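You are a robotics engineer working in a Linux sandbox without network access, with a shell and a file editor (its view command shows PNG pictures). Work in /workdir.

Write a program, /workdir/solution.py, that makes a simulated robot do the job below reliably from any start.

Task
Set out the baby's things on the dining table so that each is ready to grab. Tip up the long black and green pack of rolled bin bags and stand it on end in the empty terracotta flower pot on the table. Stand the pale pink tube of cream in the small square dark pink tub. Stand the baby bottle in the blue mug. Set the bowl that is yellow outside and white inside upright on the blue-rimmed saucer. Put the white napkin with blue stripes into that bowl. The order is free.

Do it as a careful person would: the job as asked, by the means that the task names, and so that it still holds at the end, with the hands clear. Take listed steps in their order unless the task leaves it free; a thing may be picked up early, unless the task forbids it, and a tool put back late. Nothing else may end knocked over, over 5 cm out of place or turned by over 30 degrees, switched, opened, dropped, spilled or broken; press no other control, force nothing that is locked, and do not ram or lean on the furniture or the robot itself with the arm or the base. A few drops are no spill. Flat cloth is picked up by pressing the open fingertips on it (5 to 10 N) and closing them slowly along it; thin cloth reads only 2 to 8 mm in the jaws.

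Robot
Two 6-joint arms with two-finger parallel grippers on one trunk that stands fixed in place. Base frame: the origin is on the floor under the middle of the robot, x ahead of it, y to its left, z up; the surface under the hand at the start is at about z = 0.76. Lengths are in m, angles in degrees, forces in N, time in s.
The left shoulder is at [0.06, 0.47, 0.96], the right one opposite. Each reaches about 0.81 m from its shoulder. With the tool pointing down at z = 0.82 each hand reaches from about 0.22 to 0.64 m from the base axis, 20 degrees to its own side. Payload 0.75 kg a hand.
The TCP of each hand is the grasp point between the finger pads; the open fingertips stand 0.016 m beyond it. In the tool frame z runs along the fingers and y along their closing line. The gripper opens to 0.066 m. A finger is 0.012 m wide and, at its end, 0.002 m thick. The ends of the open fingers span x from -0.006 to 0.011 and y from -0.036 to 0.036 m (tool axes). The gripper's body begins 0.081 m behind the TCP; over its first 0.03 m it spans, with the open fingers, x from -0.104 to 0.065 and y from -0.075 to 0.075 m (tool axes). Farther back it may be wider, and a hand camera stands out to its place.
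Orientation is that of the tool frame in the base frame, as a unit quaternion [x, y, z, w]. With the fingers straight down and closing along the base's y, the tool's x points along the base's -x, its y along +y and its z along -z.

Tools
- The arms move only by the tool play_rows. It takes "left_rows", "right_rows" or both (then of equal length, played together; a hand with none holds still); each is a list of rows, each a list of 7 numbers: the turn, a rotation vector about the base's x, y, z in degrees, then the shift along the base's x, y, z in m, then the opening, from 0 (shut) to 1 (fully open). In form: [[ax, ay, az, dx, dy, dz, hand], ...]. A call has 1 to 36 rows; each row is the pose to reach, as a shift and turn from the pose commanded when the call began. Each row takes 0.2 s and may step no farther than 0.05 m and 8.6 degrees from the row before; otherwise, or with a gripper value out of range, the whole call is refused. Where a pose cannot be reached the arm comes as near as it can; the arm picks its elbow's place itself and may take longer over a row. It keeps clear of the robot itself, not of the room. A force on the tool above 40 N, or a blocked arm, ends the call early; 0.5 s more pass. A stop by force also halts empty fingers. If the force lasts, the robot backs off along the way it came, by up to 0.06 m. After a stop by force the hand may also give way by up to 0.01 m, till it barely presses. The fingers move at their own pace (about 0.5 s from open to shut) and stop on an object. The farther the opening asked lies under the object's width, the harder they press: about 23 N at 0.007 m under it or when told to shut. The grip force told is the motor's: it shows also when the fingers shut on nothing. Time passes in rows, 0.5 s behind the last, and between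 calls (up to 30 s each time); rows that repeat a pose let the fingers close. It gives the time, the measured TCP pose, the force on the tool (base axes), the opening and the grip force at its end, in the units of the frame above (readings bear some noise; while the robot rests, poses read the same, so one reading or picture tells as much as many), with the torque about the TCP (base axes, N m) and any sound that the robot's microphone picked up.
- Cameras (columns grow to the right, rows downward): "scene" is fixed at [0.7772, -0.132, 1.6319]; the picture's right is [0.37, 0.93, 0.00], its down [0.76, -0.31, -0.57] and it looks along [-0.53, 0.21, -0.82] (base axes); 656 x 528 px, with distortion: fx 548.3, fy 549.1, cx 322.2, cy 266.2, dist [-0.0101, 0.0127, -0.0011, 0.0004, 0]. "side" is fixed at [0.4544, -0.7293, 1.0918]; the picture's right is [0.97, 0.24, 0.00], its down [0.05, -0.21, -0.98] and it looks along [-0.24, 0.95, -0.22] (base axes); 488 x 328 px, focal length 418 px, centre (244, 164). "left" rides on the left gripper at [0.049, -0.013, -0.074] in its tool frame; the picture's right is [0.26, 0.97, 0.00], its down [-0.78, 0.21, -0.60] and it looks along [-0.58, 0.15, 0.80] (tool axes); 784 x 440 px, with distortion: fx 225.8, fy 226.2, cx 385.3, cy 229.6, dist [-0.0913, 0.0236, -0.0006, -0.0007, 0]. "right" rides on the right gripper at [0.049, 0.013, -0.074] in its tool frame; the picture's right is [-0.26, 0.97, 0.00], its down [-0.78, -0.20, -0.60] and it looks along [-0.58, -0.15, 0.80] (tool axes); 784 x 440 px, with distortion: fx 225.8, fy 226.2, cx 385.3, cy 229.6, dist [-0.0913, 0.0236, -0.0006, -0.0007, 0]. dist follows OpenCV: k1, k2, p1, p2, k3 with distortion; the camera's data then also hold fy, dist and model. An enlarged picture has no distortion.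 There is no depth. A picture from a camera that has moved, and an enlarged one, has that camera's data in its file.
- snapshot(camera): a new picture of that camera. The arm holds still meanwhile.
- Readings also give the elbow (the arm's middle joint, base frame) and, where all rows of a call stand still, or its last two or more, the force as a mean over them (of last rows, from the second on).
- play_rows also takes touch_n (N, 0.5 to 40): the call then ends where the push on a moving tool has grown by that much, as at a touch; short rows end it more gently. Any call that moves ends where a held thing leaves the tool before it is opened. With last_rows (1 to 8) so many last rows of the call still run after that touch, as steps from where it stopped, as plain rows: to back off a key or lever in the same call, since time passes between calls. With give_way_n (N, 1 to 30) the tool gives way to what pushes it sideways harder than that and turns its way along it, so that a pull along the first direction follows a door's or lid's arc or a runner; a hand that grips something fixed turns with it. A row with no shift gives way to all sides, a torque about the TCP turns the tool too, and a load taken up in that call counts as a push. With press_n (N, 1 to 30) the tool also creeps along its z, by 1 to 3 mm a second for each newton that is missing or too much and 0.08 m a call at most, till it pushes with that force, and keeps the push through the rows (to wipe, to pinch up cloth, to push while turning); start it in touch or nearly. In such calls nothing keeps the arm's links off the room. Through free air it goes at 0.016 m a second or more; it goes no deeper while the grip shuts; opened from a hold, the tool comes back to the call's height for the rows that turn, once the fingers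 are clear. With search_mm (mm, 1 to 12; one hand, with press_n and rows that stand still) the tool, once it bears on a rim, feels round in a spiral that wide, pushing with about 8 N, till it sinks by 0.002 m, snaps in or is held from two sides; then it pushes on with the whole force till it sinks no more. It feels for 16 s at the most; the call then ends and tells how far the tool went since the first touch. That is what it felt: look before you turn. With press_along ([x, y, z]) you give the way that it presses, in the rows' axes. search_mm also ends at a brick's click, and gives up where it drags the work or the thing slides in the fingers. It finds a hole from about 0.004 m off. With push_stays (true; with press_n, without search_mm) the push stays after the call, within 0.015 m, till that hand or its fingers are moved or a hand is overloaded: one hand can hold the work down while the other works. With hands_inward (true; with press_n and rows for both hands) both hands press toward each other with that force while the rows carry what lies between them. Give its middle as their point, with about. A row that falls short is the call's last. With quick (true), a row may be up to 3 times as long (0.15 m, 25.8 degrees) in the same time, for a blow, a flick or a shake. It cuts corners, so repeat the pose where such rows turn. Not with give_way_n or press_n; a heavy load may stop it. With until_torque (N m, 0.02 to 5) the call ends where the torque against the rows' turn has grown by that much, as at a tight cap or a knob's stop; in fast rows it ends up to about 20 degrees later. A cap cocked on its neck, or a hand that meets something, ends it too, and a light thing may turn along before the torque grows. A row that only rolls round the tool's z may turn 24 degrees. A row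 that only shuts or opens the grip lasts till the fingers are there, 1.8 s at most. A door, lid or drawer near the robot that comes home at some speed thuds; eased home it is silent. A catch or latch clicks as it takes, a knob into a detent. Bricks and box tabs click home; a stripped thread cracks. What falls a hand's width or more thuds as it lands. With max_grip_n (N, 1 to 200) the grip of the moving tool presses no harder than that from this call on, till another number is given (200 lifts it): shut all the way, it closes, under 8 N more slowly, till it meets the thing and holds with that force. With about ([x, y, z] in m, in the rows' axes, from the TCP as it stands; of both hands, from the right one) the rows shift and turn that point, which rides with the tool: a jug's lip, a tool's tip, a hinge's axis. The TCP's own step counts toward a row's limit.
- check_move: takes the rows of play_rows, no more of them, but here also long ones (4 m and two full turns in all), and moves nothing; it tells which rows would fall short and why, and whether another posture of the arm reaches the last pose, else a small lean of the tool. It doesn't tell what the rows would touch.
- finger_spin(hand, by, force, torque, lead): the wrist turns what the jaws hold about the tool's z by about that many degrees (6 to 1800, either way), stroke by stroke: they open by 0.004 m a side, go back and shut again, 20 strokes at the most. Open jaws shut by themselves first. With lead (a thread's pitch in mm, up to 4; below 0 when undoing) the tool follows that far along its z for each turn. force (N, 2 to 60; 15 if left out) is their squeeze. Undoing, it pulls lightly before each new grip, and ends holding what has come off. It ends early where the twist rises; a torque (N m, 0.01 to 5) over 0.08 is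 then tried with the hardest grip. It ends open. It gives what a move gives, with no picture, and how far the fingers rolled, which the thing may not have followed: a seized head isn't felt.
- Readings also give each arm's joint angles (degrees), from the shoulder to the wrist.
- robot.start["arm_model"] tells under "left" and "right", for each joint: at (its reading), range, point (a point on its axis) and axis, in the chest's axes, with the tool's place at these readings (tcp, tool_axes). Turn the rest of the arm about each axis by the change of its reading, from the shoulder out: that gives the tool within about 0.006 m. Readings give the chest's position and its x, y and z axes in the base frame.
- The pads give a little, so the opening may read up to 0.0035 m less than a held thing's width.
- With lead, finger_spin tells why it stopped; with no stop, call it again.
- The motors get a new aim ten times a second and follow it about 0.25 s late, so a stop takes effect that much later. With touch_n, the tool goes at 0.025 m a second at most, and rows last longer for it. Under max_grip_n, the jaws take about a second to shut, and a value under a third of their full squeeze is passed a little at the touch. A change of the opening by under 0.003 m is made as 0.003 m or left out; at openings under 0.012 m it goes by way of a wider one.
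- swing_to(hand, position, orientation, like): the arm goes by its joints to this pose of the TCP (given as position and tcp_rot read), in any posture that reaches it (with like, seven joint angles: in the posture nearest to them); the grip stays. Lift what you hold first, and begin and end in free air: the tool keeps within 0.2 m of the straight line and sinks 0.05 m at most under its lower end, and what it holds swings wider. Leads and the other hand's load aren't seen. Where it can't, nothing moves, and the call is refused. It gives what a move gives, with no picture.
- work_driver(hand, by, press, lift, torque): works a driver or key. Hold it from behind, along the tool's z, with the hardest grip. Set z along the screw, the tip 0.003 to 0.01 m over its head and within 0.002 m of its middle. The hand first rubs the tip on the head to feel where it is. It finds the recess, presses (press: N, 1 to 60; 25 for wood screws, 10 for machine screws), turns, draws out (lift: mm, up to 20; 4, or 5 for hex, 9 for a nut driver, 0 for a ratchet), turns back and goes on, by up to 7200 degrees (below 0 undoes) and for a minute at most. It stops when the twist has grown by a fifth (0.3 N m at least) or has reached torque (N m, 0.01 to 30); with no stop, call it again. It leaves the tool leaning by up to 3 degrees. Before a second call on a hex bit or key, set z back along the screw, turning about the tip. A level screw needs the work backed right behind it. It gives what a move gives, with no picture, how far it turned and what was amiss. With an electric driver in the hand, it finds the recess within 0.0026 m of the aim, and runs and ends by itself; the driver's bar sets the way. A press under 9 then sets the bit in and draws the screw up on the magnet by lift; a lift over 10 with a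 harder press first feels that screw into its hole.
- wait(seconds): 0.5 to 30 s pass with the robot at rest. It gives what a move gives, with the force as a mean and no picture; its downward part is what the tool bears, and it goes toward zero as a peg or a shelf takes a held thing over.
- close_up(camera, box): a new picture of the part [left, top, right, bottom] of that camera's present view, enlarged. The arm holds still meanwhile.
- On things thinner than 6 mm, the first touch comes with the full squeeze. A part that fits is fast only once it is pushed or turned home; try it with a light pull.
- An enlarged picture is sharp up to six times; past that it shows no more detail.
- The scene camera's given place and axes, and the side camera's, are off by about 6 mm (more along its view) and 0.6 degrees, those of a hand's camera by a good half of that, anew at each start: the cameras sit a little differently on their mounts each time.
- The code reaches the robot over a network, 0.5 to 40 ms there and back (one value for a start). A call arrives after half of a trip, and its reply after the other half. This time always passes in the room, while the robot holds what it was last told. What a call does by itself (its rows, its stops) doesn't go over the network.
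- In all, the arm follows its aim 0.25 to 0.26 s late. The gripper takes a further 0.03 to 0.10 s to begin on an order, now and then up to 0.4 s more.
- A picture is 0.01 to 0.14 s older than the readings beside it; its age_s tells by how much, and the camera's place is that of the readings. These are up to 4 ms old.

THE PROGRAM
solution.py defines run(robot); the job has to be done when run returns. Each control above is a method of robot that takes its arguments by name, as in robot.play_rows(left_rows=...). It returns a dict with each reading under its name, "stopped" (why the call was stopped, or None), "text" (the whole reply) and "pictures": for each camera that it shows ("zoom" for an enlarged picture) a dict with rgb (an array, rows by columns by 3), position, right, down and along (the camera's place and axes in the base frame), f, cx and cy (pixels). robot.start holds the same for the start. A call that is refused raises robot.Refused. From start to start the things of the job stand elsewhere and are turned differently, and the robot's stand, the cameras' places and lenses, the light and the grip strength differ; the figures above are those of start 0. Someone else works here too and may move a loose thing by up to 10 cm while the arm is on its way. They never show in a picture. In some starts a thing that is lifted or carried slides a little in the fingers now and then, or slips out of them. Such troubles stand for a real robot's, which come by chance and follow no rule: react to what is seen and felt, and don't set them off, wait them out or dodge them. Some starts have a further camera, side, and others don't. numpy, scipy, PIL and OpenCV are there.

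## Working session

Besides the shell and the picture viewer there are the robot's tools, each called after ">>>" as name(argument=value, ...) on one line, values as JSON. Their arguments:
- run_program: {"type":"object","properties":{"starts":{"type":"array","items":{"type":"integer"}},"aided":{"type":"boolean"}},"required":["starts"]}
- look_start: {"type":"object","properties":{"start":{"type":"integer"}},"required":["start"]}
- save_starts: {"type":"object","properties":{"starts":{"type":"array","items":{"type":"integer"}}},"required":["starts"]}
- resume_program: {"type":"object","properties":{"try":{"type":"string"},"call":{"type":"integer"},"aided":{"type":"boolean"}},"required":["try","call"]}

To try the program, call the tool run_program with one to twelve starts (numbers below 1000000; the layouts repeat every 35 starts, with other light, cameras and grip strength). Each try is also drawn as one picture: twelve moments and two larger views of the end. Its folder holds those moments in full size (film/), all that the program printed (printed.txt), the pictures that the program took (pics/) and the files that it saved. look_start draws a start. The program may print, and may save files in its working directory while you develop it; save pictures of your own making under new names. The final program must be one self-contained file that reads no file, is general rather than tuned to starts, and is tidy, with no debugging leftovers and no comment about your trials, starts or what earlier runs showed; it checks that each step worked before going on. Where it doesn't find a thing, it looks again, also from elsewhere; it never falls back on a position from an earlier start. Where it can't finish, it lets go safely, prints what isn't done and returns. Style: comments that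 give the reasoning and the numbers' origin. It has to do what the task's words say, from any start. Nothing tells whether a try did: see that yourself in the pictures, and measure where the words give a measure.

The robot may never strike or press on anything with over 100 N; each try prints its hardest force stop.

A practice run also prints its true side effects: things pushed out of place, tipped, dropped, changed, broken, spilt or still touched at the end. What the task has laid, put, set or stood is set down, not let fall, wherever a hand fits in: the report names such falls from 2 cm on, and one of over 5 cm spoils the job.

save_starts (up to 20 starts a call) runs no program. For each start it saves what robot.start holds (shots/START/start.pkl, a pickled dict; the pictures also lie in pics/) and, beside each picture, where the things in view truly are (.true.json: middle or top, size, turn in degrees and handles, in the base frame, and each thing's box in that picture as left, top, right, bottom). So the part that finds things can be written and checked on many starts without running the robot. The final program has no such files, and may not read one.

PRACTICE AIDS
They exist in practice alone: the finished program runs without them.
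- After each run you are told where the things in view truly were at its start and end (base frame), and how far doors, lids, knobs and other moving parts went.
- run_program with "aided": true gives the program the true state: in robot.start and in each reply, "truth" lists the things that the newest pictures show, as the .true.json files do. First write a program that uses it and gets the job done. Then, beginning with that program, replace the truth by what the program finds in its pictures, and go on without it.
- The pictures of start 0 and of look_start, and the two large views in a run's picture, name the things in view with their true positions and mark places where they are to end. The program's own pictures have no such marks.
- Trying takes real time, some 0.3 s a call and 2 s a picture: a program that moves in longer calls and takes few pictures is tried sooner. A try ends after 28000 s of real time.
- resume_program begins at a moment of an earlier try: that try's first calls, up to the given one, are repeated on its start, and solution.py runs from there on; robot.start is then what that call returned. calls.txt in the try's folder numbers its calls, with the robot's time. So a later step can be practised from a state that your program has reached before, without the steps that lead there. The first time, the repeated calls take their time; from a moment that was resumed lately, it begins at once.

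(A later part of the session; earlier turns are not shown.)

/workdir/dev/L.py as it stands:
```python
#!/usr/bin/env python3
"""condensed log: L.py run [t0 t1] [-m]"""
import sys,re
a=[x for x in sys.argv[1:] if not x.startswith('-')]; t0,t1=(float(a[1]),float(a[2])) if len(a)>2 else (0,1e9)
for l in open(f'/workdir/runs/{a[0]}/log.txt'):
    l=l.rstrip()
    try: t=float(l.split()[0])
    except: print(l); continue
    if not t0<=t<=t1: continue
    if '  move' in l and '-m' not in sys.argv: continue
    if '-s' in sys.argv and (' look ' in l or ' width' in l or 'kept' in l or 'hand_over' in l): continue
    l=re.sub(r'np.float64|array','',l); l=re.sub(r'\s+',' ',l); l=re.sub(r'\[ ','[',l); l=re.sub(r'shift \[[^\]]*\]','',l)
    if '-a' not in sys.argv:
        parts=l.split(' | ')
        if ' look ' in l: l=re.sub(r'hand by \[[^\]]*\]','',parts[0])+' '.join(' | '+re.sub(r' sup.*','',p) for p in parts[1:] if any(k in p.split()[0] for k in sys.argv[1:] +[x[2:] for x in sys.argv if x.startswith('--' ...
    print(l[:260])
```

>>> run_program(starts=[60,61,63,64,65,66,67,68], aided=true)

```text
start 60: the program ran to its end; ended at 282 s after 239 calls; force stops 3, the hardest at 40 N; side effects: none; picture: runs/021_start60/film.png
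truly, at the start (base frame, m): roll of bin bags middle [0.279, 0.11, 0.786], turned -90.0 degrees; hand cream tube middle [0.283, -0.091, 0.815], turned 32.0 degrees; pink caddy top [0.395, 0.008, 0.764], turned 111.0 degrees; baby bottle middle [0.332, -0.192, 0.842], turned 161.0 degrees; breakfast bowl middle [0.561, 0.023, 0.793], turned 175.0 degrees; saucer middle [0.314, 0.334, 0.769], turned -168.0 degrees; napkin middle [0.481, 0.371, 0.762], its own corners [[0.397, 0.42, 0.76], [0.397, 0.42, 0.761], [0.396, 0.419, 0.761], [0.397, 0.42, 0.761]], 28% lying open; sponge caddy middle [0.395, 0.008, 0.792], turned 111.0 degrees; tea mug middle [0.512, -0.125, 0.805], turned -68.0 degrees; flower pot middle [0.52, 0.178, 0.814], turned -172.0 degrees; tissue middle [0.425, 0.495, 0.837], its own corners [[0.336, 0.538, 0.828], [0.346, 0.431, 0.837], [0.514, 0.453, 0.828], [0.504, 0.558, 0.836]], 84% lying open; tissue box middle [0.425, 0.495, 0.794], turned -90.0 degrees
truly, at the end (base frame, m): roll of bin bags middle [0.279, 0.11, 0.786], turned -90.0 degrees; flower pot top [0.52, 0.178, 0.767], turned -172.0 degrees; hand cream tube middle [0.392, 0.013, 0.819], turned 94.0 degrees; pink caddy top [0.395, 0.008, 0.764], turned 111.0 degrees; baby bottle middle [0.507, -0.111, 0.854], turned 180.0 degrees; tea mug top [0.507, -0.112, 0.765], turned -68.0 degrees; breakfast bowl middle [0.561, 0.023, 0.793], turned 175.0 degrees; saucer middle [0.314, 0.334, 0.769], turned -168.0 degrees; napkin middle [0.481, 0.371, 0.762], its own corners [[0.397, 0.42, 0.76], [0.397, 0.42, 0.761], [0.396, 0.419, 0.761], [0.397, 0.42, 0.761]], 28% lying open; charm magnet middle [0.27, 0.644, 1.023], turned 0.0 degrees; charm magnet middle [0.325, 0.644, 1.042],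 turned 0.0 degrees; tissue middle [0.425, 0.495, 0.837], its own corners [[0.336, 0.538, 0.828], [0.346, 0.431, 0.837], [0.514, 0.453, 0.828], [0.504, 0.558, 0.836]], 84% lying open; charm magnet middle [0.39, 0.644, 1.023], turned 0.0 degrees; tea towel middle [0.288, 0.706, 1.124], its own corners [[0.189, 0.643, 1.121], [0.196, 0.643, 1.123], [0.194, 0.645, 1.123], [0.193, 0.656, 1.126]], 27% lying open; tissue box middle [0.425, 0.495, 0.794], turned -90.0 degrees
Trouble: practice drop from 116 mm
Trouble: practice drop from 134 mm
Trouble: stopped in row 5 (right hand): the force on the tool passed its limit at 40 N (the readings are from after the stop); the commanded pose is now the measured one
Trouble: stopped in row 3 (right hand): the force on the tool passed its limit at 40 N (the readings are from after the stop); the commanded pose is now the measured one
Trouble: stopped in row 3 (right hand): the force on the tool passed its limit at 40 N (the readings are from after the stop); the commanded pose is now the measured one
All five things are set out.

start 61: the program ran to its end; ended at 387 s after 250 calls; force stops 0; side effects: baby bottle on the floor; hand cream was dropped, not set down; baby bottle was dropped, not set down; picture: runs/021_start61/film.png
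truly, at the start (base frame, m): roll of bin bags middle [0.277, 0.098, 0.786], turned -92.0 degrees; flower pot top [0.388, 0.122, 0.767], turned -8.0 degrees; hand cream tube middle [0.335, -0.142, 0.815], turned -1.0 degrees; pink caddy top [0.414, -0.041, 0.764], turned -175.0 degrees; baby bottle middle [0.306, -0.206, 0.842], turned 36.0 degrees; tea mug top [0.46, -0.207, 0.765], turned 97.0 degrees; breakfast bowl middle [0.547, -0.009, 0.793], turned 84.0 degrees; saucer middle [0.32, 0.3, 0.769], turned -90.0 degrees; napkin middle [0.481, 0.371, 0.762], its own corners [[0.397, 0.42, 0.76], [0.397, 0.42, 0.761], [0.396, 0.419, 0.761], [0.397, 0.42, 0.761]], 28% lying open; flower pot middle [0.388, 0.122, 0.814], turned -8.0 degrees; tea mug middle [0.458, -0.193, 0.805], turned 97.0 degrees; sponge caddy middle [0.414, -0.041, 0.792], turned -175.0 degrees; tissue middle [0.425, 0.495, 0.837], its own corners [[0.336, 0.538, 0.828], [0.346, 0.431, 0.837], [0.514, 0.453, 0.828], [0.504, 0.558, 0.836]], 84% lying open; tissue box middle [0.425, 0.495, 0.794], turned -90.0 degrees
truly, at the end (base frame, m): roll of bin bags middle [0.277, 0.098, 0.786], turned -92.0 degrees; flower pot top [0.388, 0.122, 0.767], turned -8.0 degrees; hand cream tube middle [0.414, -0.041, 0.819], turned 86.0 degrees; baby bottle middle [0.349, -0.867, 0.027], turned -180.0 degrees; tea mug top [0.46, -0.207, 0.765], turned 97.0 degrees; breakfast bowl middle [0.547, -0.009, 0.793], turned 84.0 degrees; saucer middle [0.32, 0.3, 0.769], turned -90.0 degrees; napkin middle [0.481, 0.371, 0.762], its own corners [[0.397, 0.42, 0.76], [0.397, 0.42, 0.761], [0.396, 0.419, 0.761], [0.397, 0.42, 0.761]], 28% lying open; charm magnet middle [0.27, 0.644, 1.023], turned 0.0 degrees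; charm magnet middle [0.325, 0.644, 1.042], turned 0.0 degrees; tissue middle [0.425, 0.495, 0.837], its own corners [[0.336, 0.538, 0.828], [0.346, 0.431, 0.837], [0.514, 0.453, 0.828], [0.504, 0.558, 0.836]], 84% lying open; flower pot middle [0.388, 0.122, 0.814], turned -8.0 degrees; charm magnet middle [0.39, 0.644, 1.023], turned 0.0 degrees; tea mug middle [0.458, -0.193, 0.805], turned 97.0 degrees; tea towel middle [0.288, 0.706, 1.124], its own corners [[0.189, 0.643, 1.121], [0.196, 0.643, 1.123], [0.194, 0.645, 1.123], [0.193, 0.656, 1.126]], 27% lying open; tissue box middle [0.425, 0.495, 0.794], turned -90.0 degrees
Trouble: practice drop from 126 mm
Trouble: practice drop from 134 mm
Trouble: the bottle is not found
Trouble: the bottle is not found
Trouble: the bottle is not found
Trouble: the bottle is not found
Not done: bottle

start 63: the program ran to its end; ended at 175 s after 149 calls; force stops 0; side effects: none; picture: runs/021_start63/film.png
truly, at the start (base frame, m): roll of bin bags middle [0.279, 0.11, 0.786], turned -90.0 degrees; flower pot top [0.393, 0.12, 0.767], turned -86.0 degrees; hand cream tube middle [0.285, -0.044, 0.815], turned -53.0 degrees; pink caddy top [0.415, -0.019, 0.764], turned -92.0 degrees; baby bottle middle [0.291, -0.168, 0.842], turned 23.0 degrees; tea mug top [0.393, -0.197, 0.765], turned 25.0 degrees; breakfast bowl middle [0.567, 0.054, 0.793], turned 139.0 degrees; saucer middle [0.323, 0.342, 0.769], turned 93.0 degrees; napkin middle [0.481, 0.371, 0.762], its own corners [[0.397, 0.42, 0.76], [0.397, 0.42, 0.761], [0.396, 0.419, 0.761], [0.397, 0.42, 0.761]], 28% lying open; tissue middle [0.425, 0.495, 0.837], its own corners [[0.336, 0.538, 0.828], [0.346, 0.431, 0.837], [0.514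, 0.453, 0.828], [0.505, 0.558, 0.836]], 84% lying open; flower pot middle [0.393, 0.12, 0.814], turned -86.0 degrees; tea mug middle [0.406, -0.191, 0.805], turned 25.0 degrees; sponge caddy middle [0.415, -0.019, 0.792], turned -92.0 degrees; tissue box middle [0.425, 0.495, 0.794], turned -90.0 degrees; charm magnet middle [0.39, 0.644, 1.023], turned 0.0 degrees; charm magnet middle [0.47, 0.644, 1.017], turned 0.0 degrees
truly, at the end (base frame, m): roll of bin bags middle [0.279, 0.11, 0.786], turned -90.0 degrees; flower pot top [0.393, 0.12, 0.767], turned -86.0 degrees; hand cream tube middle [0.417, -0.018, 0.819], turned -93.0 degrees; baby bottle middle [0.393, -0.196, 0.854], turned 11.0 degrees; tea mug top [0.393, -0.197, 0.765], turned 25.0 degrees; breakfast bowl middle [0.567, 0.054, 0.793], turned 139.0 degrees; saucer middle [0.323, 0.342, 0.769], turned 93.0 degrees; napkin middle [0.481, 0.371, 0.762], its own corners [[0.397, 0.42, 0.76], [0.397, 0.42, 0.761], [0.396, 0.419, 0.761], [0.397, 0.42, 0.761]], 28% lying open; charm magnet middle [0.27, 0.644, 1.023], turned 0.0 degrees; charm magnet middle [0.325, 0.644, 1.042], turned 0.0 degrees; tea mug middle [0.406, -0.191, 0.805], turned 25.0 degrees; charm magnet middle [0.39, 0.644, 1.023], turned 0.0 degrees; tissue middle [0.425, 0.495, 0.837], its own corners [[0.336, 0.538, 0.828], [0.346, 0.431, 0.837], [0.514, 0.453, 0.828], [0.505, 0.558, 0.836]], 84% lying open; tea towel middle [0.288, 0.706, 1.124], its own corners [[0.189, 0.643, 1.121], [0.196, 0.643, 1.123], [0.194, 0.645, 1.123], [0.193, 0.656, 1.126]], 27% lying open; flower pot middle [0.393, 0.12, 0.814], turned -86.0 degrees; tissue box middle [0.425, 0.495, 0.794], turned -90.0 degrees
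Trouble: practice drop from 115 mm
Trouble: practice drop from 138 mm
All five things are set out.

start 64: the program ran to its end; ended at 252 s after 213 calls; force stops 4, the hardest at 40 N; side effects: none; picture: runs/021_start64/film.png
truly, at the start (base frame, m): roll of bin bags middle [0.229, 0.16, 0.786], turned -90.0 degrees; flower pot top [0.351, 0.183, 0.767], turned 80.0 degrees; hand cream tube middle [0.25, -0.028, 0.815], turned 22.0 degrees; pink caddy top [0.347, 0.013, 0.764], turned 116.0 degrees; baby bottle middle [0.262, -0.146, 0.842], turned -87.0 degrees; tea mug top [0.517, -0.09, 0.765], turned -3.0 degrees; breakfast bowl middle [0.555, 0.112, 0.793], turned 84.0 degrees; saucer middle [0.27, 0.35, 0.769], turned -90.0 degrees; napkin middle [0.431, 0.421, 0.762], its own corners [[0.347, 0.47, 0.76], [0.347, 0.47, 0.761], [0.346, 0.469, 0.761], [0.347, 0.47, 0.761]], 28% lying open; flower pot middle [0.351, 0.183, 0.814], turned 80.0 degrees; sponge caddy middle [0.347, 0.013, 0.792], turned 116.0 degrees; tea mug middle [0.531, -0.091, 0.805], turned -3.0 degrees; tissue middle [0.375, 0.545, 0.837], its own corners [[0.286, 0.588, 0.828], [0.296, 0.481, 0.837], [0.464, 0.503, 0.828], [0.454, 0.608, 0.836]], 84% lying open; tissue box middle [0.375, 0.545, 0.794], turned -90.0 degrees; pompom toy middle [0.584, 0.441, 0.79]; charm magnet middle [0.34, 0.694, 1.023], turned 0.0 degrees
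truly, at the end (base frame, m): roll of bin bags middle [0.229, 0.16, 0.786], turned -90.0 degrees; flower pot top [0.351, 0.183, 0.767], turned 80.0 degrees; hand cream tube middle [0.259, -0.062, 0.772], turned 9.0 degrees; pink caddy top [0.347, 0.013, 0.764], turned 116.0 degrees; baby bottle middle [0.513, -0.094, 0.854], turned -94.0 degrees; tea mug top [0.517, -0.09, 0.765], turned -3.0 degrees; breakfast bowl middle [0.555, 0.112, 0.793], turned 84.0 degrees; saucer middle [0.27, 0.35, 0.769], turned -90.0 degrees; napkin middle [0.431, 0.421, 0.762], its own corners [[0.347, 0.47, 0.76], [0.347, 0.47, 0.761], [0.346, 0.469, 0.761], [0.347, 0.47, 0.761]], 28% lying open; flower pot middle [0.351, 0.183, 0.814], turned 80.0 degrees; tissue middle [0.375, 0.545, 0.837], its own corners [[0.286, 0.588, 0.828], [0.296, 0.481, 0.837], [0.464, 0.503, 0.828], [0.454, 0.608, 0.836]], 84% lying open; charm magnet middle [0.22, 0.694, 1.023], turned 0.0 degrees; charm magnet middle [0.275, 0.694, 1.042], turned 0.0 degrees; tissue box middle [0.375, 0.545, 0.794], turned -90.0 degrees; charm magnet middle [0.34, 0.694, 1.023], turned 0.0 degrees; tea towel middle [0.238, 0.756, 1.124], its own corners [[0.139, 0.693, 1.121], [0.146, 0.693, 1.123], [0.144, 0.695, 1.123], [0.143, 0.706, 1.126]], 27% lying open
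Trouble: practice drop from 126 mm
Trouble: practice drop from 135 mm
Trouble: stopped in row 3 (right hand): the force on the tool passed its limit at 40 N (the readings are from after the stop); the commanded pose is now the measured one
Trouble: stopped in row 3 (right hand): the force on the tool passed its limit at 40 N (the readings are from after the stop); the commanded pose is now the measured one
Trouble: stopped in row 3 (right hand): the force on the tool passed its limit at 40 N (the readings are from after the stop); the commanded pose is now the measured one
Trouble: stopped in row 3 (right hand): the force on the tool passed its limit at 40 N (the readings are from after the stop); the commanded pose is now the measured one
Not done: tube

start 65: the program ran to its end; ended at 176 s after 153 calls; force stops 0; side effects: none; picture: runs/021_start65/film.png
truly, at the start (base frame, m): roll of bin bags middle [0.282, 0.099, 0.786], turned -84.0 degrees; flower pot top [0.417, 0.126, 0.767], turned -154.0 degrees; hand cream tube middle [0.296, -0.041, 0.815], turned -110.0 degrees; pink caddy top [0.39, -0.03, 0.764], turned -90.0 degrees; baby bottle middle [0.329, -0.154, 0.842], turned -96.0 degrees; tea mug top [0.499, -0.113, 0.765], turned -21.0 degrees; breakfast bowl middle [0.605, 0.127, 0.793], turned -8.0 degrees; saucer middle [0.32, 0.3, 0.769], turned -90.0 degrees; napkin middle [0.481, 0.371, 0.762], its own corners [[0.397, 0.42, 0.76], [0.397, 0.42, 0.761], [0.396, 0.419, 0.761], [0.397, 0.42, 0.761]], 28% lying open; flower pot middle [0.417, 0.126, 0.814], turned -154.0 degrees; sponge caddy middle [0.39, -0.03, 0.792], turned -90.0 degrees; tea mug middle [0.512, -0.118, 0.805], turned -21.0 degrees; tissue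 middle [0.425, 0.495, 0.837], its own corners [[0.336, 0.538, 0.828], [0.346, 0.431, 0.837], [0.514, 0.453, 0.828], [0.504, 0.558, 0.836]], 84% lying open; tissue box middle [0.425, 0.495, 0.794], turned -90.0 degrees; pompom toy middle [0.634, 0.391, 0.79]; charm magnet middle [0.39, 0.644, 1.023], turned 0.0 degrees
truly, at the end (base frame, m): roll of bin bags middle [0.282, 0.099, 0.786], turned -84.0 degrees; flower pot top [0.417, 0.126, 0.767], turned -154.0 degrees; hand cream tube middle [0.389, -0.029, 0.819], turned -60.0 degrees; pink caddy top [0.39, -0.03, 0.764], turned -90.0 degrees; baby bottle middle [0.5, -0.114, 0.854], turned -97.0 degrees; tea mug top [0.499, -0.113, 0.765], turned -21.0 degrees; breakfast bowl middle [0.605, 0.127, 0.793], turned -8.0 degrees; saucer middle [0.32, 0.3, 0.769], turned -90.0 degrees; napkin middle [0.481, 0.371, 0.762], its own corners [[0.397, 0.42, 0.76], [0.397, 0.42, 0.761], [0.396, 0.419, 0.761], [0.397, 0.42, 0.761]], 28% lying open; charm magnet middle [0.27, 0.644, 1.023], turned 0.0 degrees; charm magnet middle [0.325, 0.644, 1.042], turned 0.0 degrees; tissue middle [0.425, 0.495, 0.837], its own corners [[0.336, 0.538, 0.828], [0.346, 0.431, 0.837], [0.514, 0.453, 0.828], [0.504, 0.558, 0.836]], 84% lying open; charm magnet middle [0.39, 0.644, 1.023], turned 0.0 degrees; tea towel middle [0.288, 0.706, 1.124], its own corners [[0.189, 0.643, 1.121], [0.196, 0.643, 1.123], [0.194, 0.645, 1.123], [0.193, 0.656, 1.126]], 27% lying open; flower pot middle [0.417, 0.126, 0.814], turned -154.0 degrees; tissue box middle [0.425, 0.495, 0.794], turned -90.0 degrees
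Trouble: practice drop from 122 mm
Trouble: practice drop from 133 mm
All five things are set out.

start 66: the program ran to its end; ended at 187 s after 159 calls; force stops 0; side effects: none; picture: runs/021_start66/film.png
truly, at the start (base frame, m): roll of bin bags middle [0.229, 0.16, 0.786], turned -90.0 degrees; flower pot top [0.377, 0.192, 0.767], turned -161.0 degrees; hand cream tube middle [0.261, -0.051, 0.815], turned 163.0 degrees; pink caddy top [0.361, 0.008, 0.764], turned 113.0 degrees; baby bottle middle [0.244, -0.151, 0.842], turned -167.0 degrees; tea mug top [0.389, -0.14, 0.765], turned 177.0 degrees; breakfast bowl middle [0.542, 0.019, 0.793], turned -13.0 degrees; saucer middle [0.27, 0.35, 0.769], turned -90.0 degrees; napkin middle [0.431, 0.421, 0.762], its own corners [[0.347, 0.47, 0.76], [0.347, 0.47, 0.761], [0.346, 0.469, 0.761], [0.347, 0.47, 0.761]], 28% lying open; tea mug middle [0.375, -0.139, 0.805], turned 177.0 degrees; flower pot middle [0.377, 0.192, 0.814], turned -161.0 degrees; sponge caddy middle [0.361, 0.008, 0.792], turned 113.0 degrees; tissue middle [0.375, 0.545, 0.837], its own corners [[0.286, 0.588, 0.828], [0.296, 0.481, 0.837], [0.464, 0.503, 0.828], [0.454, 0.608, 0.836]], 84% lying open; pompom toy middle [0.584, 0.441, 0.79]; tissue box middle [0.375, 0.545, 0.794], turned -90.0 degrees; charm magnet middle [0.34, 0.694, 1.023], turned 0.0 degrees
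truly, at the end (base frame, m): roll of bin bags middle [0.229, 0.16, 0.786], turned -90.0 degrees; hand cream tube middle [0.359, 0.006, 0.819], turned -155.0 degrees; pink caddy top [0.361, 0.008, 0.764], turned 113.0 degrees; baby bottle middle [0.388, -0.142, 0.854], turned 150.0 degrees; tea mug top [0.389, -0.14, 0.765], turned 177.0 degrees; breakfast bowl middle [0.542, 0.019, 0.793], turned -13.0 degrees; saucer middle [0.27, 0.35, 0.769], turned -90.0 degrees; napkin middle [0.431, 0.421, 0.762], its own corners [[0.347, 0.47, 0.76], [0.347, 0.47, 0.761], [0.346, 0.469, 0.761], [0.347, 0.47, 0.761]], 28% lying open; flower pot middle [0.377, 0.192, 0.814], turned -161.0 degrees; charm magnet middle [0.22, 0.694, 1.023], turned 0.0 degrees; tissue middle [0.375, 0.545, 0.837], its own corners [[0.286, 0.588, 0.828], [0.296, 0.481, 0.837], [0.464, 0.503, 0.828], [0.454, 0.608, 0.836]], 84% lying open; charm magnet middle [0.275, 0.694, 1.042], turned 0.0 degrees; tea mug middle [0.375, -0.139, 0.805], turned 177.0 degrees; tissue box middle [0.375, 0.545, 0.794], turned -90.0 degrees; charm magnet middle [0.34, 0.694, 1.023], turned 0.0 degrees; tea towel middle [0.238, 0.756, 1.124], its own corners [[0.139, 0.693, 1.121], [0.146, 0.693, 1.123], [0.144, 0.695, 1.123], [0.143, 0.706, 1.126]], 27% lying open
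Trouble: practice drop from 126 mm
Trouble: practice drop from 138 mm
All five things are set out.

start 67: the program ran to its end; ended at 434 s after 290 calls; force stops 0; side effects: hand cream on the floor; hand cream was dropped, not set down; picture: runs/021_start67/film.png
truly, at the start (base frame, m): roll of bin bags middle [0.221, 0.173, 0.786], turned -87.0 degrees; flower pot top [0.473, 0.262, 0.767], turned -30.0 degrees; hand cream tube middle [0.337, -0.064, 0.815], turned -151.0 degrees; pink caddy top [0.371, 0.075, 0.764], turned -123.0 degrees; baby bottle middle [0.249, -0.154, 0.842], turned 36.0 degrees; tea mug top [0.507, -0.078, 0.765], turned -49.0 degrees; breakfast bowl middle [0.51, 0.096, 0.793], turned -93.0 degrees; saucer middle [0.27, 0.35, 0.769], turned -90.0 degrees; napkin middle [0.431, 0.421, 0.762], its own corners [[0.347, 0.47, 0.76], [0.347, 0.47, 0.761], [0.346, 0.469, 0.761], [0.347, 0.47, 0.761]], 28% lying open; sponge caddy middle [0.371, 0.075, 0.792], turned -123.0 degrees; tea mug middle [0.516, -0.089, 0.805], turned -49.0 degrees; flower pot middle [0.473, 0.262, 0.814], turned -30.0 degrees; tissue middle [0.375, 0.545, 0.837], its own corners [[0.286, 0.588, 0.828], [0.296, 0.481, 0.837], [0.464, 0.503, 0.828], [0.454, 0.608, 0.836]], 84% lying open; tissue box middle [0.375, 0.545, 0.794], turned -90.0 degrees; pompom toy middle [0.584, 0.441, 0.79]; charm magnet middle [0.34, 0.694, 1.023], turned 0.0 degrees
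truly, at the end (base frame, m): roll of bin bags middle [0.221, 0.173, 0.786], turned -87.0 degrees; flower pot top [0.473, 0.262, 0.767], turned -30.0 degrees; hand cream tube middle [0.422, -0.616, 0.019], turned -172.0 degrees; pink caddy top [0.382, 0.09, 0.764], turned -110.0 degrees; baby bottle middle [0.506, -0.079, 0.854], turned 32.0 degrees; tea mug top [0.507, -0.078, 0.765], turned -49.0 degrees; breakfast bowl middle [0.51, 0.096, 0.793], turned -93.0 degrees; saucer middle [0.27, 0.35, 0.769], turned -90.0 degrees; napkin middle [0.431, 0.421, 0.762], its own corners [[0.347, 0.47, 0.76], [0.347, 0.47, 0.761], [0.346, 0.469, 0.761], [0.347, 0.47, 0.761]], 28% lying open; charm magnet middle [0.22, 0.694, 1.023], turned 0.0 degrees; tissue middle [0.375, 0.545, 0.837], its own corners [[0.286, 0.588, 0.828], [0.296, 0.481, 0.837], [0.464, 0.503, 0.828], [0.454, 0.608, 0.836]], 84% lying open; charm magnet middle [0.275, 0.694, 1.042], turned 0.0 degrees; flower pot middle [0.473, 0.262, 0.814], turned -30.0 degrees; tissue box middle [0.375, 0.545, 0.794], turned -90.0 degrees; charm magnet middle [0.34, 0.694, 1.023], turned 0.0 degrees; sponge caddy middle [0.382, 0.09, 0.792], turned -110.0 degrees
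Trouble: practice drop from 121 mm
Trouble: practice drop from 137 mm
Trying again: the tube cannot be set down as it is held
Trying again: the tube cannot be set down as it is held
Trying again: the tube cannot be set down as it is held
Trouble: the tube was put back, to be taken another way
Trouble: the tube is not found
Trouble: the tube is not found
Trouble: the tube is not found
Not done: tube

start 68: the program ran to its end; ended at 207 s after 180 calls; force stops 0; side effects: none; picture: runs/021_start68/film.png
truly, at the start (base frame, m): roll of bin bags middle [0.279, 0.16, 0.786], turned -90.0 degrees; flower pot top [0.42, 0.16, 0.767], turned -90.0 degrees; hand cream tube middle [0.315, -0.052, 0.815], turned 154.0 degrees; pink caddy top [0.416, 0.016, 0.764], turned -87.0 degrees; baby bottle middle [0.329, -0.147, 0.842], turned -119.0 degrees; tea mug top [0.458, -0.146, 0.765], turned -157.0 degrees; breakfast bowl middle [0.603, 0.169, 0.793], turned -94.0 degrees; saucer middle [0.32, 0.35, 0.769], turned -90.0 degrees; napkin middle [0.481, 0.421, 0.762], its own corners [[0.397, 0.47, 0.76], [0.397, 0.47, 0.761], [0.396, 0.469, 0.761], [0.397, 0.47, 0.761]], 28% lying open; sponge caddy middle [0.416, 0.016, 0.792], turned -87.0 degrees; flower pot middle [0.42, 0.16, 0.814], turned -90.0 degrees; tea mug middle [0.445, -0.152, 0.805], turned -157.0 degrees; tissue middle [0.425, 0.545, 0.837], its own corners [[0.336, 0.588, 0.828], [0.346, 0.481, 0.837], [0.515, 0.503, 0.828], [0.505, 0.608, 0.836]], 84% lying open; tissue box middle [0.425, 0.545, 0.794], turned -90.0 degrees; charm magnet middle [0.325, 0.694, 1.042], turned 0.0 degrees; charm magnet middle [0.39, 0.694, 1.023], turned 0.0 degrees
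truly, at the end (base frame, m): roll of bin bags middle [0.279, 0.16, 0.786], turned -90.0 degrees; flower pot top [0.42, 0.16, 0.767], turned -90.0 degrees; hand cream tube middle [0.428, 0.033, 0.819], turned 150.0 degrees; pink caddy top [0.426, 0.03, 0.764], turned -90.0 degrees; baby bottle middle [0.456, -0.146, 0.854], turned -114.0 degrees; tea mug top [0.458, -0.146, 0.765], turned -157.0 degrees; breakfast bowl middle [0.603, 0.169, 0.793], turned -94.0 degrees; saucer middle [0.32, 0.35, 0.769], turned -90.0 degrees; napkin middle [0.481, 0.421, 0.762], its own corners [[0.397, 0.47, 0.76], [0.397, 0.47, 0.761], [0.396, 0.469, 0.761], [0.397, 0.47, 0.761]], 28% lying open; charm magnet middle [0.27, 0.694, 1.023], turned 0.0 degrees; flower pot middle [0.42, 0.16, 0.814], turned -90.0 degrees; charm magnet middle [0.325, 0.694, 1.042], turned 0.0 degrees; tissue middle [0.425, 0.545, 0.837], its own corners [[0.336, 0.588, 0.828], [0.346, 0.481, 0.837], [0.515, 0.503, 0.828], [0.505, 0.608, 0.836]], 84% lying open; tea mug middle [0.445, -0.152, 0.805], turned -157.0 degrees; charm magnet middle [0.39, 0.694, 1.023], turned 0.0 degrees; tissue box middle [0.425, 0.545, 0.794], turned -90.0 degrees
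Trouble: practice drop from 116 mm
Trouble: practice drop from 139 mm
Trouble: stopped in row 6 (right hand): the held thing left the tool; the commanded pose is now the measured one
All five things are set out.
```

```bash
cd /workdir && python3 dev/L.py 021_start64 70 150 -m --tube | grep -v kept | cut -c1-250 | head -60
```

```text
 70.9 #54 width 0 -> 52.3 force 17.9 hand moved [0.3 -0.3 -1. ]
 72.7 #55 move right to [266.1 -142.7 913.7] tilt 15 len 30 top 914 err [-1.1 0.6 -0.2] [0.5 -0.3 -5. ] w 52.3
 72.7 #58 look 10 right  [-0.3 -0.4 0.3]  | tissue box err [-3.2 0. 8.3] tilt 0/0 z 0.794  | tube err [341. 520.1 0.5] tilt 90/90 z 0.772 
 77.5 #59 move right to [372.7 -166.8 1019.5] tilt 14 len 220 top 1020 err [0.4 -0.2 0.1] [1. 1.9 2.1] w 52.3
 79.6 #60 move right to [373.7 -164.9 1021.5] tilt 33 len 0 top 1022 err [-0.4 0.3 -0.1] [0.2 0.6 -4.3] w 52.3
 81.0 #61 width 66 -> 65.9 force 0.1 hand moved [-0.2 -0.5 2.6]
 81.0 #61 PRINT Trouble: practice drop from 135 mm
 82.5 #62 width 66 -> 65.9 force 0.0 hand moved [-0.1 -0.3 -0.1]
 85.0 #63 move right to [362.8 -177.8 1074.7] tilt 34 len 57 top 1075 err [-0.1 0. 0.1] [0.8 1.3 0.7] w 65.9
 86.7 #64 move right to [363.6 -176.5 1135.4] tilt 34 len 60 top 1135 err [0.5 -0.4 -0.1] [0.7 -0.1 2.8] w 65.9
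 90.2 #65 move right to [170. -320. 1060.] tilt 0 len 254 top 1138 err [0.2 -0.4 0.2] [-1.6 -0.6 6. ] w 65.9
 90.2 #68 seek tube 0.36 1.5s ->0.56 by [-339.2 -520.1 0. ] tilt 90
 90.2 #68 seek bottle found [398.1 -133.7 842. ]
 90.2 #68 look 11 left  [-0.9 2.5 -0.6]  
 90.2 #71 look 12 right  [3.6 6.1 3.3]  | tissue box err [-3.1 0. 8.2] tilt 0/0 z 0.794 
 90.2 #71 PLAN tube right cost 11.7 (([-11.7, 69.7, -70.7]), ([8.1, 0. , 100.1]), ([-70.7, 0. , -70.7]), (0.066))
102.1 #73 move right to [275.8 -143.1 853.1] tilt 45 len 295 top 1069 err [0.3 -0.1 0.4] [-0.3 -0.2 -1.3] w 65.9
102.1 #76 look 13 right  [2.3 -15.6 -5.2]  | tissue box err [-3.6 0.1 8.2] tilt 0/0 z 0.794 
104.3 #77 move right to [276.6 -143.4 823.1] tilt 45 len 28 top 847 err [-0.4 -0.1 -0.1] [0.3 0.4 0.5] w 65.9
104.3 #80 look 14 right  [-0.9 -0.7 -0.2]  | tissue box err [-3.6 0. 8.1] tilt 0/0 z 0.794 
106.5 #81 move right to [272.6 -122.2 801.8] tilt 45 len 31 top 823 err [-0.1 -0.1 -0. ] [0.4 -0.5 -1.1] w 65.9
106.5 #84 look 15 right  [-1.8 -0.6 -0.3]  | tissue box err [-3.4 0.1 8.1] tilt 0/0 z 0.794 
108.8 #85 move right to [268.1 -101.2 780.6] tilt 45 len 30 top 800 err [0.5 0. -0.2] [1.4 -2.2 3.1] w 65.9
109.9 #86 move right to [268.1 -101.2 780.6] tilt 45 len 4 top 784 err [0.4 0.1 -0.3] [2. -0.6 3. ] w 65.9
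111.0 #87 REPLY [] t: 111.0 | left_position: [0.1597, 0.3113, 1.0597] | left_tcp_rot: [0.322, 0.946, -0.046, -0.002] | left_wrist_force: [1.3, -2.6, 0.5] | left_moment: [-0.05, 0.03, 0.02] | left_gripper_width: 0.0659 | left_grasp_force: 0.0 | left_j
111.0 #87 move right to [268.1 -101.2 780.6] tilt 45 len 4 top 784 err [0.5 -0. -0.2] [2.4 0.5 3.3] w 65.9
111.0 #87 PRINT Trouble: stopped in row 3 (right hand): the force on the tool passed its limit at 40 N (the readings are from after the stop); the commanded pose is now the measured one
112.6 #88 width 66 -> 65.9 force 0.0 hand moved [0.1 -0.1 0.1]
115.3 #89 move right to [270.5 -100.8 844. ] tilt 46 len 60 top 844 err [-0.5 0.4 0.1] [-1.1 -0.4 -4.3] w 65.9
117.0 #90 move right to [269.4 -101.2 899.7] tilt 45 len 60 top 900 err [-0.2 -0.1 -0.5] [1.4 0.3 0.2] w 65.9
124.2 #92 move right to [170. -320. 1060.] tilt 0 len 290 top 1060 err [-0.2 -0.1 0.1] [-0.6 -0.3 -0. ] w 65.9
124.2 #95 look 16 left  [-0.3 0.4 0.2]  
124.2 #98 look 17 right  [-2. 9.5 2.8]  | tissue box err [-3.3 0.6 8.1] tilt 0/0 z 0.794 
124.2 #98 PLAN bottle left cost 10.0 (([56.1, -56.1, -60.9]), ([0., 0., 124.]), ([56.1, -56.1, -60.9]), (0.066))
132.3 #100 move left to [365. -99. 950.3] tilt 52 len 475 top 1056 err [0.2 0.2 -0.3] [2. 0.1 -5.6] w 65.9
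132.3 #103 look 18 left  [-2.7 -3.5 7.3]  
134.9 #104 move left to [364.6 -98. 920.2] tilt 52 len 32 top 952 err [-0.8 -0. 0.2] [-0.4 1.1 1. ] w 65.9
134.9 #107 look 19 left  [-0.2 1.2 0.1]  
137.5 #108 move left to [381.3 -114.4 901.9] tilt 52 len 32 top 921 err [0.2 -0.3 0.1] [-0.2 0. -0.8] w 65.9
137.5 #111 look 20 left  [-0. -0.5 0.7]  
140.1 #112 move left to [398. -130.6 883.6] tilt 52 len 29 top 902 err [0.4 0. 0.1] [-0.6 0.3 -0.5] w 65.9
142.3 #113 width 0 -> 52.3 force 18.0 hand moved [0.4 0.1 -1. ]
144.0 #114 move left to [397.9 -130.2 912.1] tilt 52 len 30 top 912 err [1.4 0.6 -0. ] [-0.4 1.1 -21.4] w 52.3
144.0 #117 look 21 left  [0.6 -0. -0.3]  
```

```bash
cd /workdir && python3 dev/L.py 021_start67 25 260 -m --tube | grep -v kept | grep -v 'look [0-9]* [a-z]* *$' | cut -c1-220 | awk '$1<50 || $1>85' | head -80
```

```text
 25.5 #21 move left to [333.5 -63. 852. ] tilt 22 len 29 top 878 err [-0. -0.1 -0.2] [0.5 0.4 1.6] w 65.9
 28.2 #22 width 0 -> 45.8 force 12.4 hand moved [0.2 -0.6 -0.4]
 29.9 #23 move left to [334.2 -63.2 883.1] tilt 23 len 30 top 883 err [1.2 0.7 -0.6] [-1.8 1.6 -12.6] w 45.8
 29.9 #26 look 4 left  [-0.1 0.2 -0.3]  | tube* err [-0.3 -0.6 0.7] tilt 1/1 z 0.832 
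 33.9 #27 move left to [330. -56.5 967.7] tilt 21 len 98 top 968 err [-0.1 -0. 0.2] [1.5 -3.2 -0.2] w 45.8
 36.2 #28 move left to [331.5 -59.6 967.4] tilt 42 len 0 top 967 err [-0.1 0.1 0.2] [1.1 0. 1.3] w 45.8
 37.5 #29 width 66 -> 65.6 force 0.0 hand moved [-0.1 0. 1.9]
 37.5 #29 PRINT Trouble: practice drop from 121 mm
 39.1 #30 width 66 -> 65.6 force 0.0 hand moved [-0.2 0.1 0.1]
 41.8 #31 move left to [332.2 -59.5 1030.6] tilt 42 len 60 top 1031 err [0.3 -0. -0.5] [0.3 -2.4 0. ] w 65.6
 43.5 #32 move left to [332.6 -61.9 1090.7] tilt 42 len 60 top 1091 err [-0.4 -0.4 0.4] [0.8 -1.3 3.4] w 65.6
 48.7 #34 move left to [170. 320. 1060.] tilt 0 len 432 top 1094 err [-0.5 -0.6 0.2] [-0.6 4.7 2. ] w 65.6
 48.7 #37 seek tub 0.24 0.0s ->0.77 by [10.7 14.3 -0. ] tilt 0
 48.7 #37 seek tube found [353.1 -9.8 772.5]
 48.7 #37 look 5 left  [-0.7 -0.1 4.4]  
 48.7 #40 look 6 right  [-1.2 -1.3 0.1]  
 48.7 #40 PLAN bottle left cost 8.2 (([-20.5, -76.6, -60.9]), ([0., 0., 124.]), ([-20.5, -76.6, -60.9]), (0.066))
 86.3 #65 move left to [260.9 -150.8 1144.9] tilt 73 len 60 top 1145 err [-0.3 0. 0.2] [0.8 -0.6 5.5] w 64.6
 94.1 #67 move left to [170. 320. 1060.] tilt 0 len 489 top 1150 err [-0.4 0.2 -1. ] [-1.5 -0.7 2. ] w 64.6
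 94.1 #70 seek bottle found [287. -93.4 787. ]
 94.1 #70 look 11 left  [2.9 -0.4 3.1]  
 94.1 #73 look 12 right  [-1.3 -1.1 0.3]  
 94.1 #73 PLAN tube right cost 158.7 (([8.7, -0.4, -99.6]), ([11.5, -1. , 92. ]), ([-99.6, 8.7, -0. ]), (0.066))
110.5 #75 move right to [355.2 -6. 864.9] tilt 30 len 425 top 1065 err [-0.4 -0.5 -0.3] [0.8 0.2 -0.8] w 60.2
110.5 #78 look 13 right  [-20.1 14.3 1. ]  | tissue box err [2.7 1.4 8.3] tilt 0/0 z 0.794 
113.0 #79 move right to [351.8 -4.6 834.9] tilt 30 len 37 top 865 err [0.2 -0. -0.2] [-0.8 0.6 0.1] w 60.2
113.0 #82 look 14 right  [-1.6 0.1 -1.1]  
115.2 #83 move right to [352.1 10.3 808.9] tilt 30 len 29 top 834 err [-0.2 0. 0.3] [-1.3 -1. -0. ] w 60.2
115.2 #86 look 15 right  [-0.4 -0.2 0.5]  
117.5 #87 move right to [352.7 24.9 782.9] tilt 30 len 31 top 809 err [-0. 0.3 -0.1] [1.3 -0.2 -2.8] w 60.2
118.7 #88 move right to [352.7 24.9 782.9] tilt 30 len 3 top 783 err [-0.3 0.6 -0.3] [-1.2 -2.7 -6.2] w 60.2
119.8 #89 move right to [352.7 24.9 782.9] tilt 30 len 7 top 783 err [-0.6 0.2 0.2] [-1.2 -0.8 -2.6] w 60.2
122.1 #90 width 0 -> 44.5 force 10.5 hand moved [-0.8 1.5 1.8]
124.5 #91 move right to [382.7 4.9 783.9] tilt 30 len 38 top 784 err [-0.6 -0.5 0.1] [0.4 -0.9 -2.9] w 44.5
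125.6 #92 move right to [382.7 4.9 783.9] tilt 30 len 3 top 784 err [-0.6 0.3 0.3] [-1.4 -2.5 -2.8] w 44.5
127.3 #93 width 60 -> 60.5 force 0.0 hand moved [1.5 1.3 3.4]
129.5 #94 move right to [376.1 -25.4 836.6] tilt 30 len 60 top 837 err [0.4 0.1 0. ] [-0.2 2.9 0.1] w 60.5
129.5 #97 look 16 right  [0.6 -0.6 -0.2]  | tissue box err [2.6 1.5 8.3] tilt 0/0 z 0.794 
129.5 #97 PLAN tube right cost 26.4 (([8.5, -1.9, -99.6]), ([11.5, -1. , 92. ]), ([-99.6, 8.7, -0. ]), (0.066))
143.9 #99 move right to [376.5 7.2 873.7] tilt 5 len 73 top 881 err [0.1 0.8 0.2] [-0.5 -1.1 -5.1] w 65.9
143.9 #102 look 17 right  [3.4 -1.8 2.3]  | tissue box err [3.1 1.5 8.3] tilt 0/0 z 0.794 
146.4 #103 move right to [376.3 6.2 843.7] tilt 5 len 27 top 871 err [0.3 -0.4 -0.1] [1.1 1.5 6.6] w 65.9
146.4 #106 look 18 right  [-0.9 -0.5 -1.3]  | tissue box err [3.3 1.5 8.3] tilt 0/0 z 0.794 
148.7 #107 move right to [378.7 5.8 813.8] tilt 5 len 35 top 849 err [0.2 0.1 0. ] [-0.3 -0.5 1.4] w 65.9
148.7 #110 look 19 right  [0. 0.2 0.7]  | tissue box err [3.4 1.5 8.3] tilt 0/0 z 0.794 
151.0 #111 move right to [381.2 5.5 783.9] tilt 5 len 32 top 816 err [0.1 -0.2 0.2] [-0.5 -0.9 -1. ] w 65.9
153.5 #112 width 0 -> 45.4 force 8.0 hand moved [1.3 -1.1 -0.1]
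161.8 #114 move right to [381.2 5.5 851.5] tilt 65 len 68 top 851 err [0.9 -0.4 -0.3] [1.2 1.6 7. ] w 44.8
163.0 #115 move right to [381.2 5.5 851.5] tilt 65 len 7 top 858 err [-0.1 0.1 -0.2] [0.1 -0.8 -0.1] w 44.8
164.1 #116 width 0 -> 44.8 force 12.2 hand moved [1. -1.2 -1.2]
164.1 #119 look 20 right  [-3.4 -3. -1.8]  | tissue box err [3.2 1.6 8.3] tilt 0/0 z 0.794  | tube* err [-0.4 -0.4 -0. ] tilt 40/39 z 0.815 
164.1 #119 PRINT Trying again: the tube cannot be set down as it is held
167.2 #120 move right to [378.9 0.5 878.3] tilt 64 len 30 top 878 err [-0.6 0.9 0.5] [-2. -0.9 -9.4] w 44.8
168.3 #121 width 0 -> 44.8 force 12.3 hand moved [0.8 -0.1 0.7]
168.3 #124 look 21 right  [-0.4 0.9 0.3]  | tissue box err [3.9 1.8 8.3] tilt 0/0 z 0.794  | tube* err [-1.7 -1.5 1.4] tilt 44/40 z 0.837 
168.3 #124 PRINT Trying again: the tube cannot be set down as it is held
171.3 #125 move right to [377.3 0.3 899.9] tilt 64 len 30 top 900 err [0.2 -0.3 -0.1] [1.9 1.9 0.4] w 44.8
172.4 #126 width 0 -> 44.8 force 12.3 hand moved [0.3 0.5 1.5]
172.4 #129 look 22 right  [-0.1 -0.4 0.3]  | tissue box err [3.4 1.7 8.3] tilt 0/0 z 0.794  | tube* err [-2.1 -0.1 0. ] tilt 41/40 z 0.869 
172.4 #129 PRINT Trying again: the tube cannot be set down as it is held
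177.7 #130 move right to [381.2 -174.5 870.2] tilt 65 len 184 top 902 err [1.4 -0.5 0.6] [-3.7 1.5 14.7] w 44.8
180.3 #131 move right to [381.2 -174.5 840.2] tilt 65 len 45 top 885 err [-0. -0.1 -0.3] [1.5 0.2 -1.2] w 44.8
181.4 #132 width 0 -> 44.8 force 8.4 hand moved [0.3 0.2 -0.2]
189.0 #134 move right to [381.2 -174.5 772.7] tilt 5 len 68 top 840 err [0.4 -0.8 0.4] [3.3 3.8 7. ] w 45.4
189.0 #134 PRINT Trouble: the tube was put back, to be taken another way
190.6 #135 width 66 -> 65.0 force 0.0 hand moved [4. -1.4 -0.1]
193.3 #136 move right to [382.1 -171.3 839.2] tilt 6 len 60 top 839 err [-1.1 1.2 0.4] [-5.6 -2. -12.2] w 65.9
195.1 #137 move right to [376.5 -173.2 887. ] tilt 5 len 60 top 887 err [0.1 0.1 -0.1] [0.2 0.7 -1. ] w 65.9
199.0 #138 move right to [170. -320. 1060.] tilt 0 len 308 top 1060 err [-0.5 -1.7 -0. ] [1.4 0.6 11.7] w 65.9
199.0 #141 seek tube not found False
199.0 #141 look 23 left  [-1.1 2.2 0.2]  | tissue box err [3. 1.2 8.3] tilt 0/0 z 0.794 
199.0 #144 seek tube not found False
199.0 #144 look 24 right  [-0.5 3.9 2. ]  | tissue box err [3. 1.3 8.3] tilt 0/0 z 0.794 
209.1 #145 move left to [190. 160. 1040.] tilt 0 len 165 top 1065 err [1. -0.2 0.2] [1.6 0.6 -5.4] w 64.6
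209.1 #148 seek tube not found False
209.1 #148 look 25 left  [-0.3 -2.7 -4.1]  
214.6 #149 move left to [170. 320. 1060.] tilt 0 len 166 top 1060 err [-0.5 0.7 0.1] [-1. 1.4 4.7] w 64.6
218.1 #150 move right to [200. -120. 1040.] tilt 0 len 201 top 1074 err [-0.8 -0.1 -0.1] [0.5 0.2 -5.4] w 65.9
218.1 #153 seek tube not found False
218.1 #153 look 26 right  [3.5 -1.4 0.4]  | tissue box err [3.1 1.5 8.3] tilt 0/0 z 0.794 
```

```bash
cd /workdir && python3 dev/L.py 021_start64 0 70 -s | cut -c1-200 | tail -8; echo; python3 dev/L.py 021_start60 0 400 -s | grep -v kept | cut -c1-170; grep -B3 REPLY runs/021_start60/log.txt | grep move | cut -c1-200; echo; python3 dev/L.py 021_start68 80 400 -m --tube --bottle | grep -B12 -A8 'left the' | cut -c1-200; cat dev/top2.py
```

```text
 8.7 #7 survey pot 0.90 tub 0.79 tissue box 0.66 mug 0.66 tube 0.78 bottle 0.81 saucer 0.67 bowl 0.79 pack 0.70
 8.7 #7 PLAN tube left cost 4.4 (([0., 0., -100.]), ([0., 0., 92.]), ([0., 0., -100.]), (0.056))
 39.6 #29 PRINT Trouble: practice drop from 126 mm
 53.0 #37 seek tube found [576. 565.8 815. ]
 53.0 #40 seek tube 0.37 1.3s ->0.47 by [22.2 -105.9 -42.5] tilt 90
 53.0 #40 PLAN bottle right cost 9.2 (([12.9, 22.4, -96.6]), ([0., 0., 124.]), ([12.9, 22.4, -96.6]), (0.066))

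 6.8 #6 survey pot 0.89 tub 0.53 tissue box 0.57 mug 0.62 tube 0.75 bottle 0.70 saucer 0.78 bowl 0.86 pack 0.65
 6.8 #6 PLAN tube right cost 5.8 (([42.4, 26.4, -86.6]), ([0., 0., 92.]), ([50. , -0. , -86.6]), (0.056))
 39.9 #28 PRINT Trouble: practice drop from 116 mm
 55.4 #36 seek tube found [315.7 -101.4 772.5]
 55.4 #39 PLAN bottle right cost 4.4 (([18.3, 18.3, -96.6]), ([0., 0., 124.]), ([18.3, 18.3, -96.6]), (0.066))
 80.3 #60 PRINT Trouble: practice drop from 134 mm
 89.5 #67 seek bottle found [407.9 -132.9 842. ]
 89.5 #70 PLAN tube right cost 23.1 (([5.3, 70.5, -70.7]), ([8.1, 0. , 100.1]), ([-70.7, 0. , -70.7]), (0.066))
109.0 #84 REPLY [] t: 109.0 | left_position: [0.1656, 0.3219, 1.0638] | left_tcp_rot: [0.344, 0.939, -0.006, -0.002] | left_wrist_force: [0.0, -0.6, -0.4] | left_moment: 
109.0 #84 PRINT Trouble: stopped in row 5 (right hand): the force on the tool passed its limit at 40 N (the readings are from after the stop); the commanded pose is now t
122.6 #95 PLAN bottle right cost 4.2 (([36.9, 9.9, -92.4]), ([0., 0., 124.]), ([37. , 9.9, -92.4]), (0.066))
159.8 #134 PLAN tube right cost 10.4 (([3.6, 38.1, -92.4]), ([10.6, 0. , 96.4]), ([-92.4, 0. , -38.3]), (0.066))
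173.8 #148 REPLY [] t: 173.8 | left_position: [0.1655, 0.322, 1.0639] | left_tcp_rot: [0.345, 0.939, -0.006, -0.001] | left_wrist_force: [0.5, -0.8, 0.3] | left_moment: [
173.8 #148 PRINT Trouble: stopped in row 3 (right hand): the force on the tool passed its limit at 40 N (the readings are from after the stop); the commanded pose is now 
185.0 #159 PLAN tube right cost 11.9 (([3. , 38.1, -92.4]), ([10.6, 0. , 96.4]), ([-92.4, 0. , -38.3]), (0.066))
202.6 #174 REPLY [] t: 202.6 | left_position: [0.1655, 0.322, 1.0639] | left_tcp_rot: [0.345, 0.939, -0.006, -0.001] | left_wrist_force: [-0.2, -0.9, 0.5] | left_moment: 
202.6 #174 PRINT Trouble: stopped in row 3 (right hand): the force on the tool passed its limit at 40 N (the readings are from after the stop); the commanded pose is now 
216.3 #185 PLAN tube right cost 12.7 (([5.6, 70.5, -70.7]), ([8.1, 0. , 100.1]), ([-70.7, 0. , -70.7]), (0.066))
281.4 #239 PRINT All five things are set out.
281.4 #239 END real 656 s {'play_rows': (100, 437), 'snapshotscene': (46, 71), 'snapshotside': (46, 27), 'snapshotleft': (7, 8), 'snapshotright': (40, 46)}
106.3 #80   move right to [ 316.  -164.5  801.8] tilt 45 len 31 top 822 err [-0.1 -0.1  0. ] [-0.8 -0.2 -0.4] w 65.8
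170.3 #143   move right to [ 315.4 -149.9  810.5] tilt 23 len 33 top 841 err [-0.  -0.   0.1] [0.8 0.9 2.1] w 65.7
172.6 #147   move right to [ 316.7 -138.3  782.7] tilt 22 len 33 top 813 err [ 0.2 -0.5  0.8] [ 0.2 -1.   4.8] w 66.0
199.2 #169   move right to [ 316.8 -148.5  810.4] tilt 22 len 34 top 837 err [-0.3 -0.2 -0.1] [ 2.3  0.3 -0.3] w 65.7
201.3 #173   move right to [ 317.7 -141.6  782.7] tilt 22 len 29 top 811 err [ 0.6 -0.5  0.5] [ 0.9 -0.9  5.8] w 66.0

 99.6 #75 look 13 right  [-0.9 1.9 6.6]  | tube* err [16.2 20.3 -6.8] tilt 5/31 z 0.814 
103.4 #76 move right to [347.5 1.1 895.9] tilt 30 len 35 top 930 err [-0.1 -0.3 0.4] [-0. -1.8 0.2] w 56.3
103.4 #79 seek tube 0.43 1.5s kept
103.4 #79 look 14 right  [0.9 -0.4 0.4]  | tube* err [15. 19.1 -7. ] tilt 4/31 z 0.814 
107.2 #80 move right to [361.3 -6.5 870.1] tilt 29 len 30 top 896 err [0.5 0.1 0.1] [-0.6 1.9 -0.1] w 56.3
107.2 #83 seek tube 0.41 1.6s kept
107.2 #83 look 15 right  [0.2 0.1 -0.1]  | tube* err [12.3 16.5 -7.8] tilt 2/31 z 0.814 
111.1 #84 move right to [373.5 -14.5 843.1] tilt 29 len 31 top 870 err [-0.3 -0.1 -0.3] [-0.1 -2.6 -0.7] w 56.3
112.3 #85 move right to [373.5 -14.5 843.1] tilt 29 len 3 top 843 err [-0.5 0.2 -0.2] [-0.4 -0.4 -1. ] w 56.3
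114.7 #86 width 0 -> 45.1 force 11.5 hand moved [0.7 2. 1.8]
116.8 #87 REPLY [] t: 116.8 | left_position: [0.1665, 0.3316, 1.0633] | left_tcp_rot: [0.329, 0.944, 0.017, -0.005] | left_wrist_force: [-0.7, -0.7, -0.1] | left_moment: [0.07, -0.06, 0.0] | left_grip
116.8 #87 move right to [373.8 -13. 874. ] tilt 29 len 30 top 874 err [-0.8 0.5 -0.2] [-0.8 -0.1 -11. ] w 24.8
116.8 #87 PRINT Trouble: stopped in row 6 (right hand): the held thing left the tool; the commanded pose is now the measured one
118.7 #88 width 50 -> 50.0 force 0.1 hand moved [-0.4 -0.4 -0.3]
121.5 #89 move right to [368.6 -22.1 922.6] tilt 29 len 61 top 923 err [-0.9 0.5 -0.1] [0.5 0.5 -8.1] w 50.0
123.2 #90 move right to [361.1 -38.7 974.5] tilt 29 len 63 top 975 err [-0.2 0. 0. ] [0.9 0.9 1.4] w 50.0
130.6 #92 move right to [170. -320. 1060.] tilt 0 len 358 top 1060 err [0.2 -0.3 -0.2] [-1.3 -1.5 1.9] w 66.1
130.6 #95 seek tube found [365.4 -23.8 815. ]
130.6 #95 look 16 left  [-0.3 0.3 0.9]  
130.6 #98 look 17 right  [-0.9 -4.4 -5.7]  
130.6 #98 PLAN bottle right cost 3.5 (([12.6, 3.3, -99.1]), ([0., 0., 124.]), ([12.6, 3.4, -99.1]), (0.066))
import sys; sys.path.insert(0,'dev')
from P import *; from sheet import sheet
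def top(things,extra=(),k=1000,label=''):
    im=np.full((int(.5*k),int(.75*k),3),255,np.uint8)
    def px(P): return np.c_[(P[:,1]+.22)*k,(P[:,0]-.15)*k].astype(np.int32)
    cv2.rectangle(im,(0,0),(im.shape[1],int(.031*k)),(90,90,90),-1)
    col=dict(pot=(40,90,200),tub=(80,0,160),tube=(220,180,255),bottle=(200,200,220),mug=(200,120,40),bowl=(0,210,240),saucer=(220,220,220),pack=(0,130,0))
    for t in things: cv2.fillPoly(im,[cv2.convexHull(px(t.pose.apply(SKINS[t.name])))],col.get(t.name,(255,60,0)))
    for P,c in extra: cv2.polylines(im,[cv2.convexHull(px(P))],True,c,1)
    cv2.putText(im,label,(3,im.shape[0]-5),0,.5,(0,0,0),1); return im
if __name__=='__main__':
    sheet([top(start_truth(i).values(),k=360,label=str(i)) for i in range(35)],7,'view/s1.png')
```

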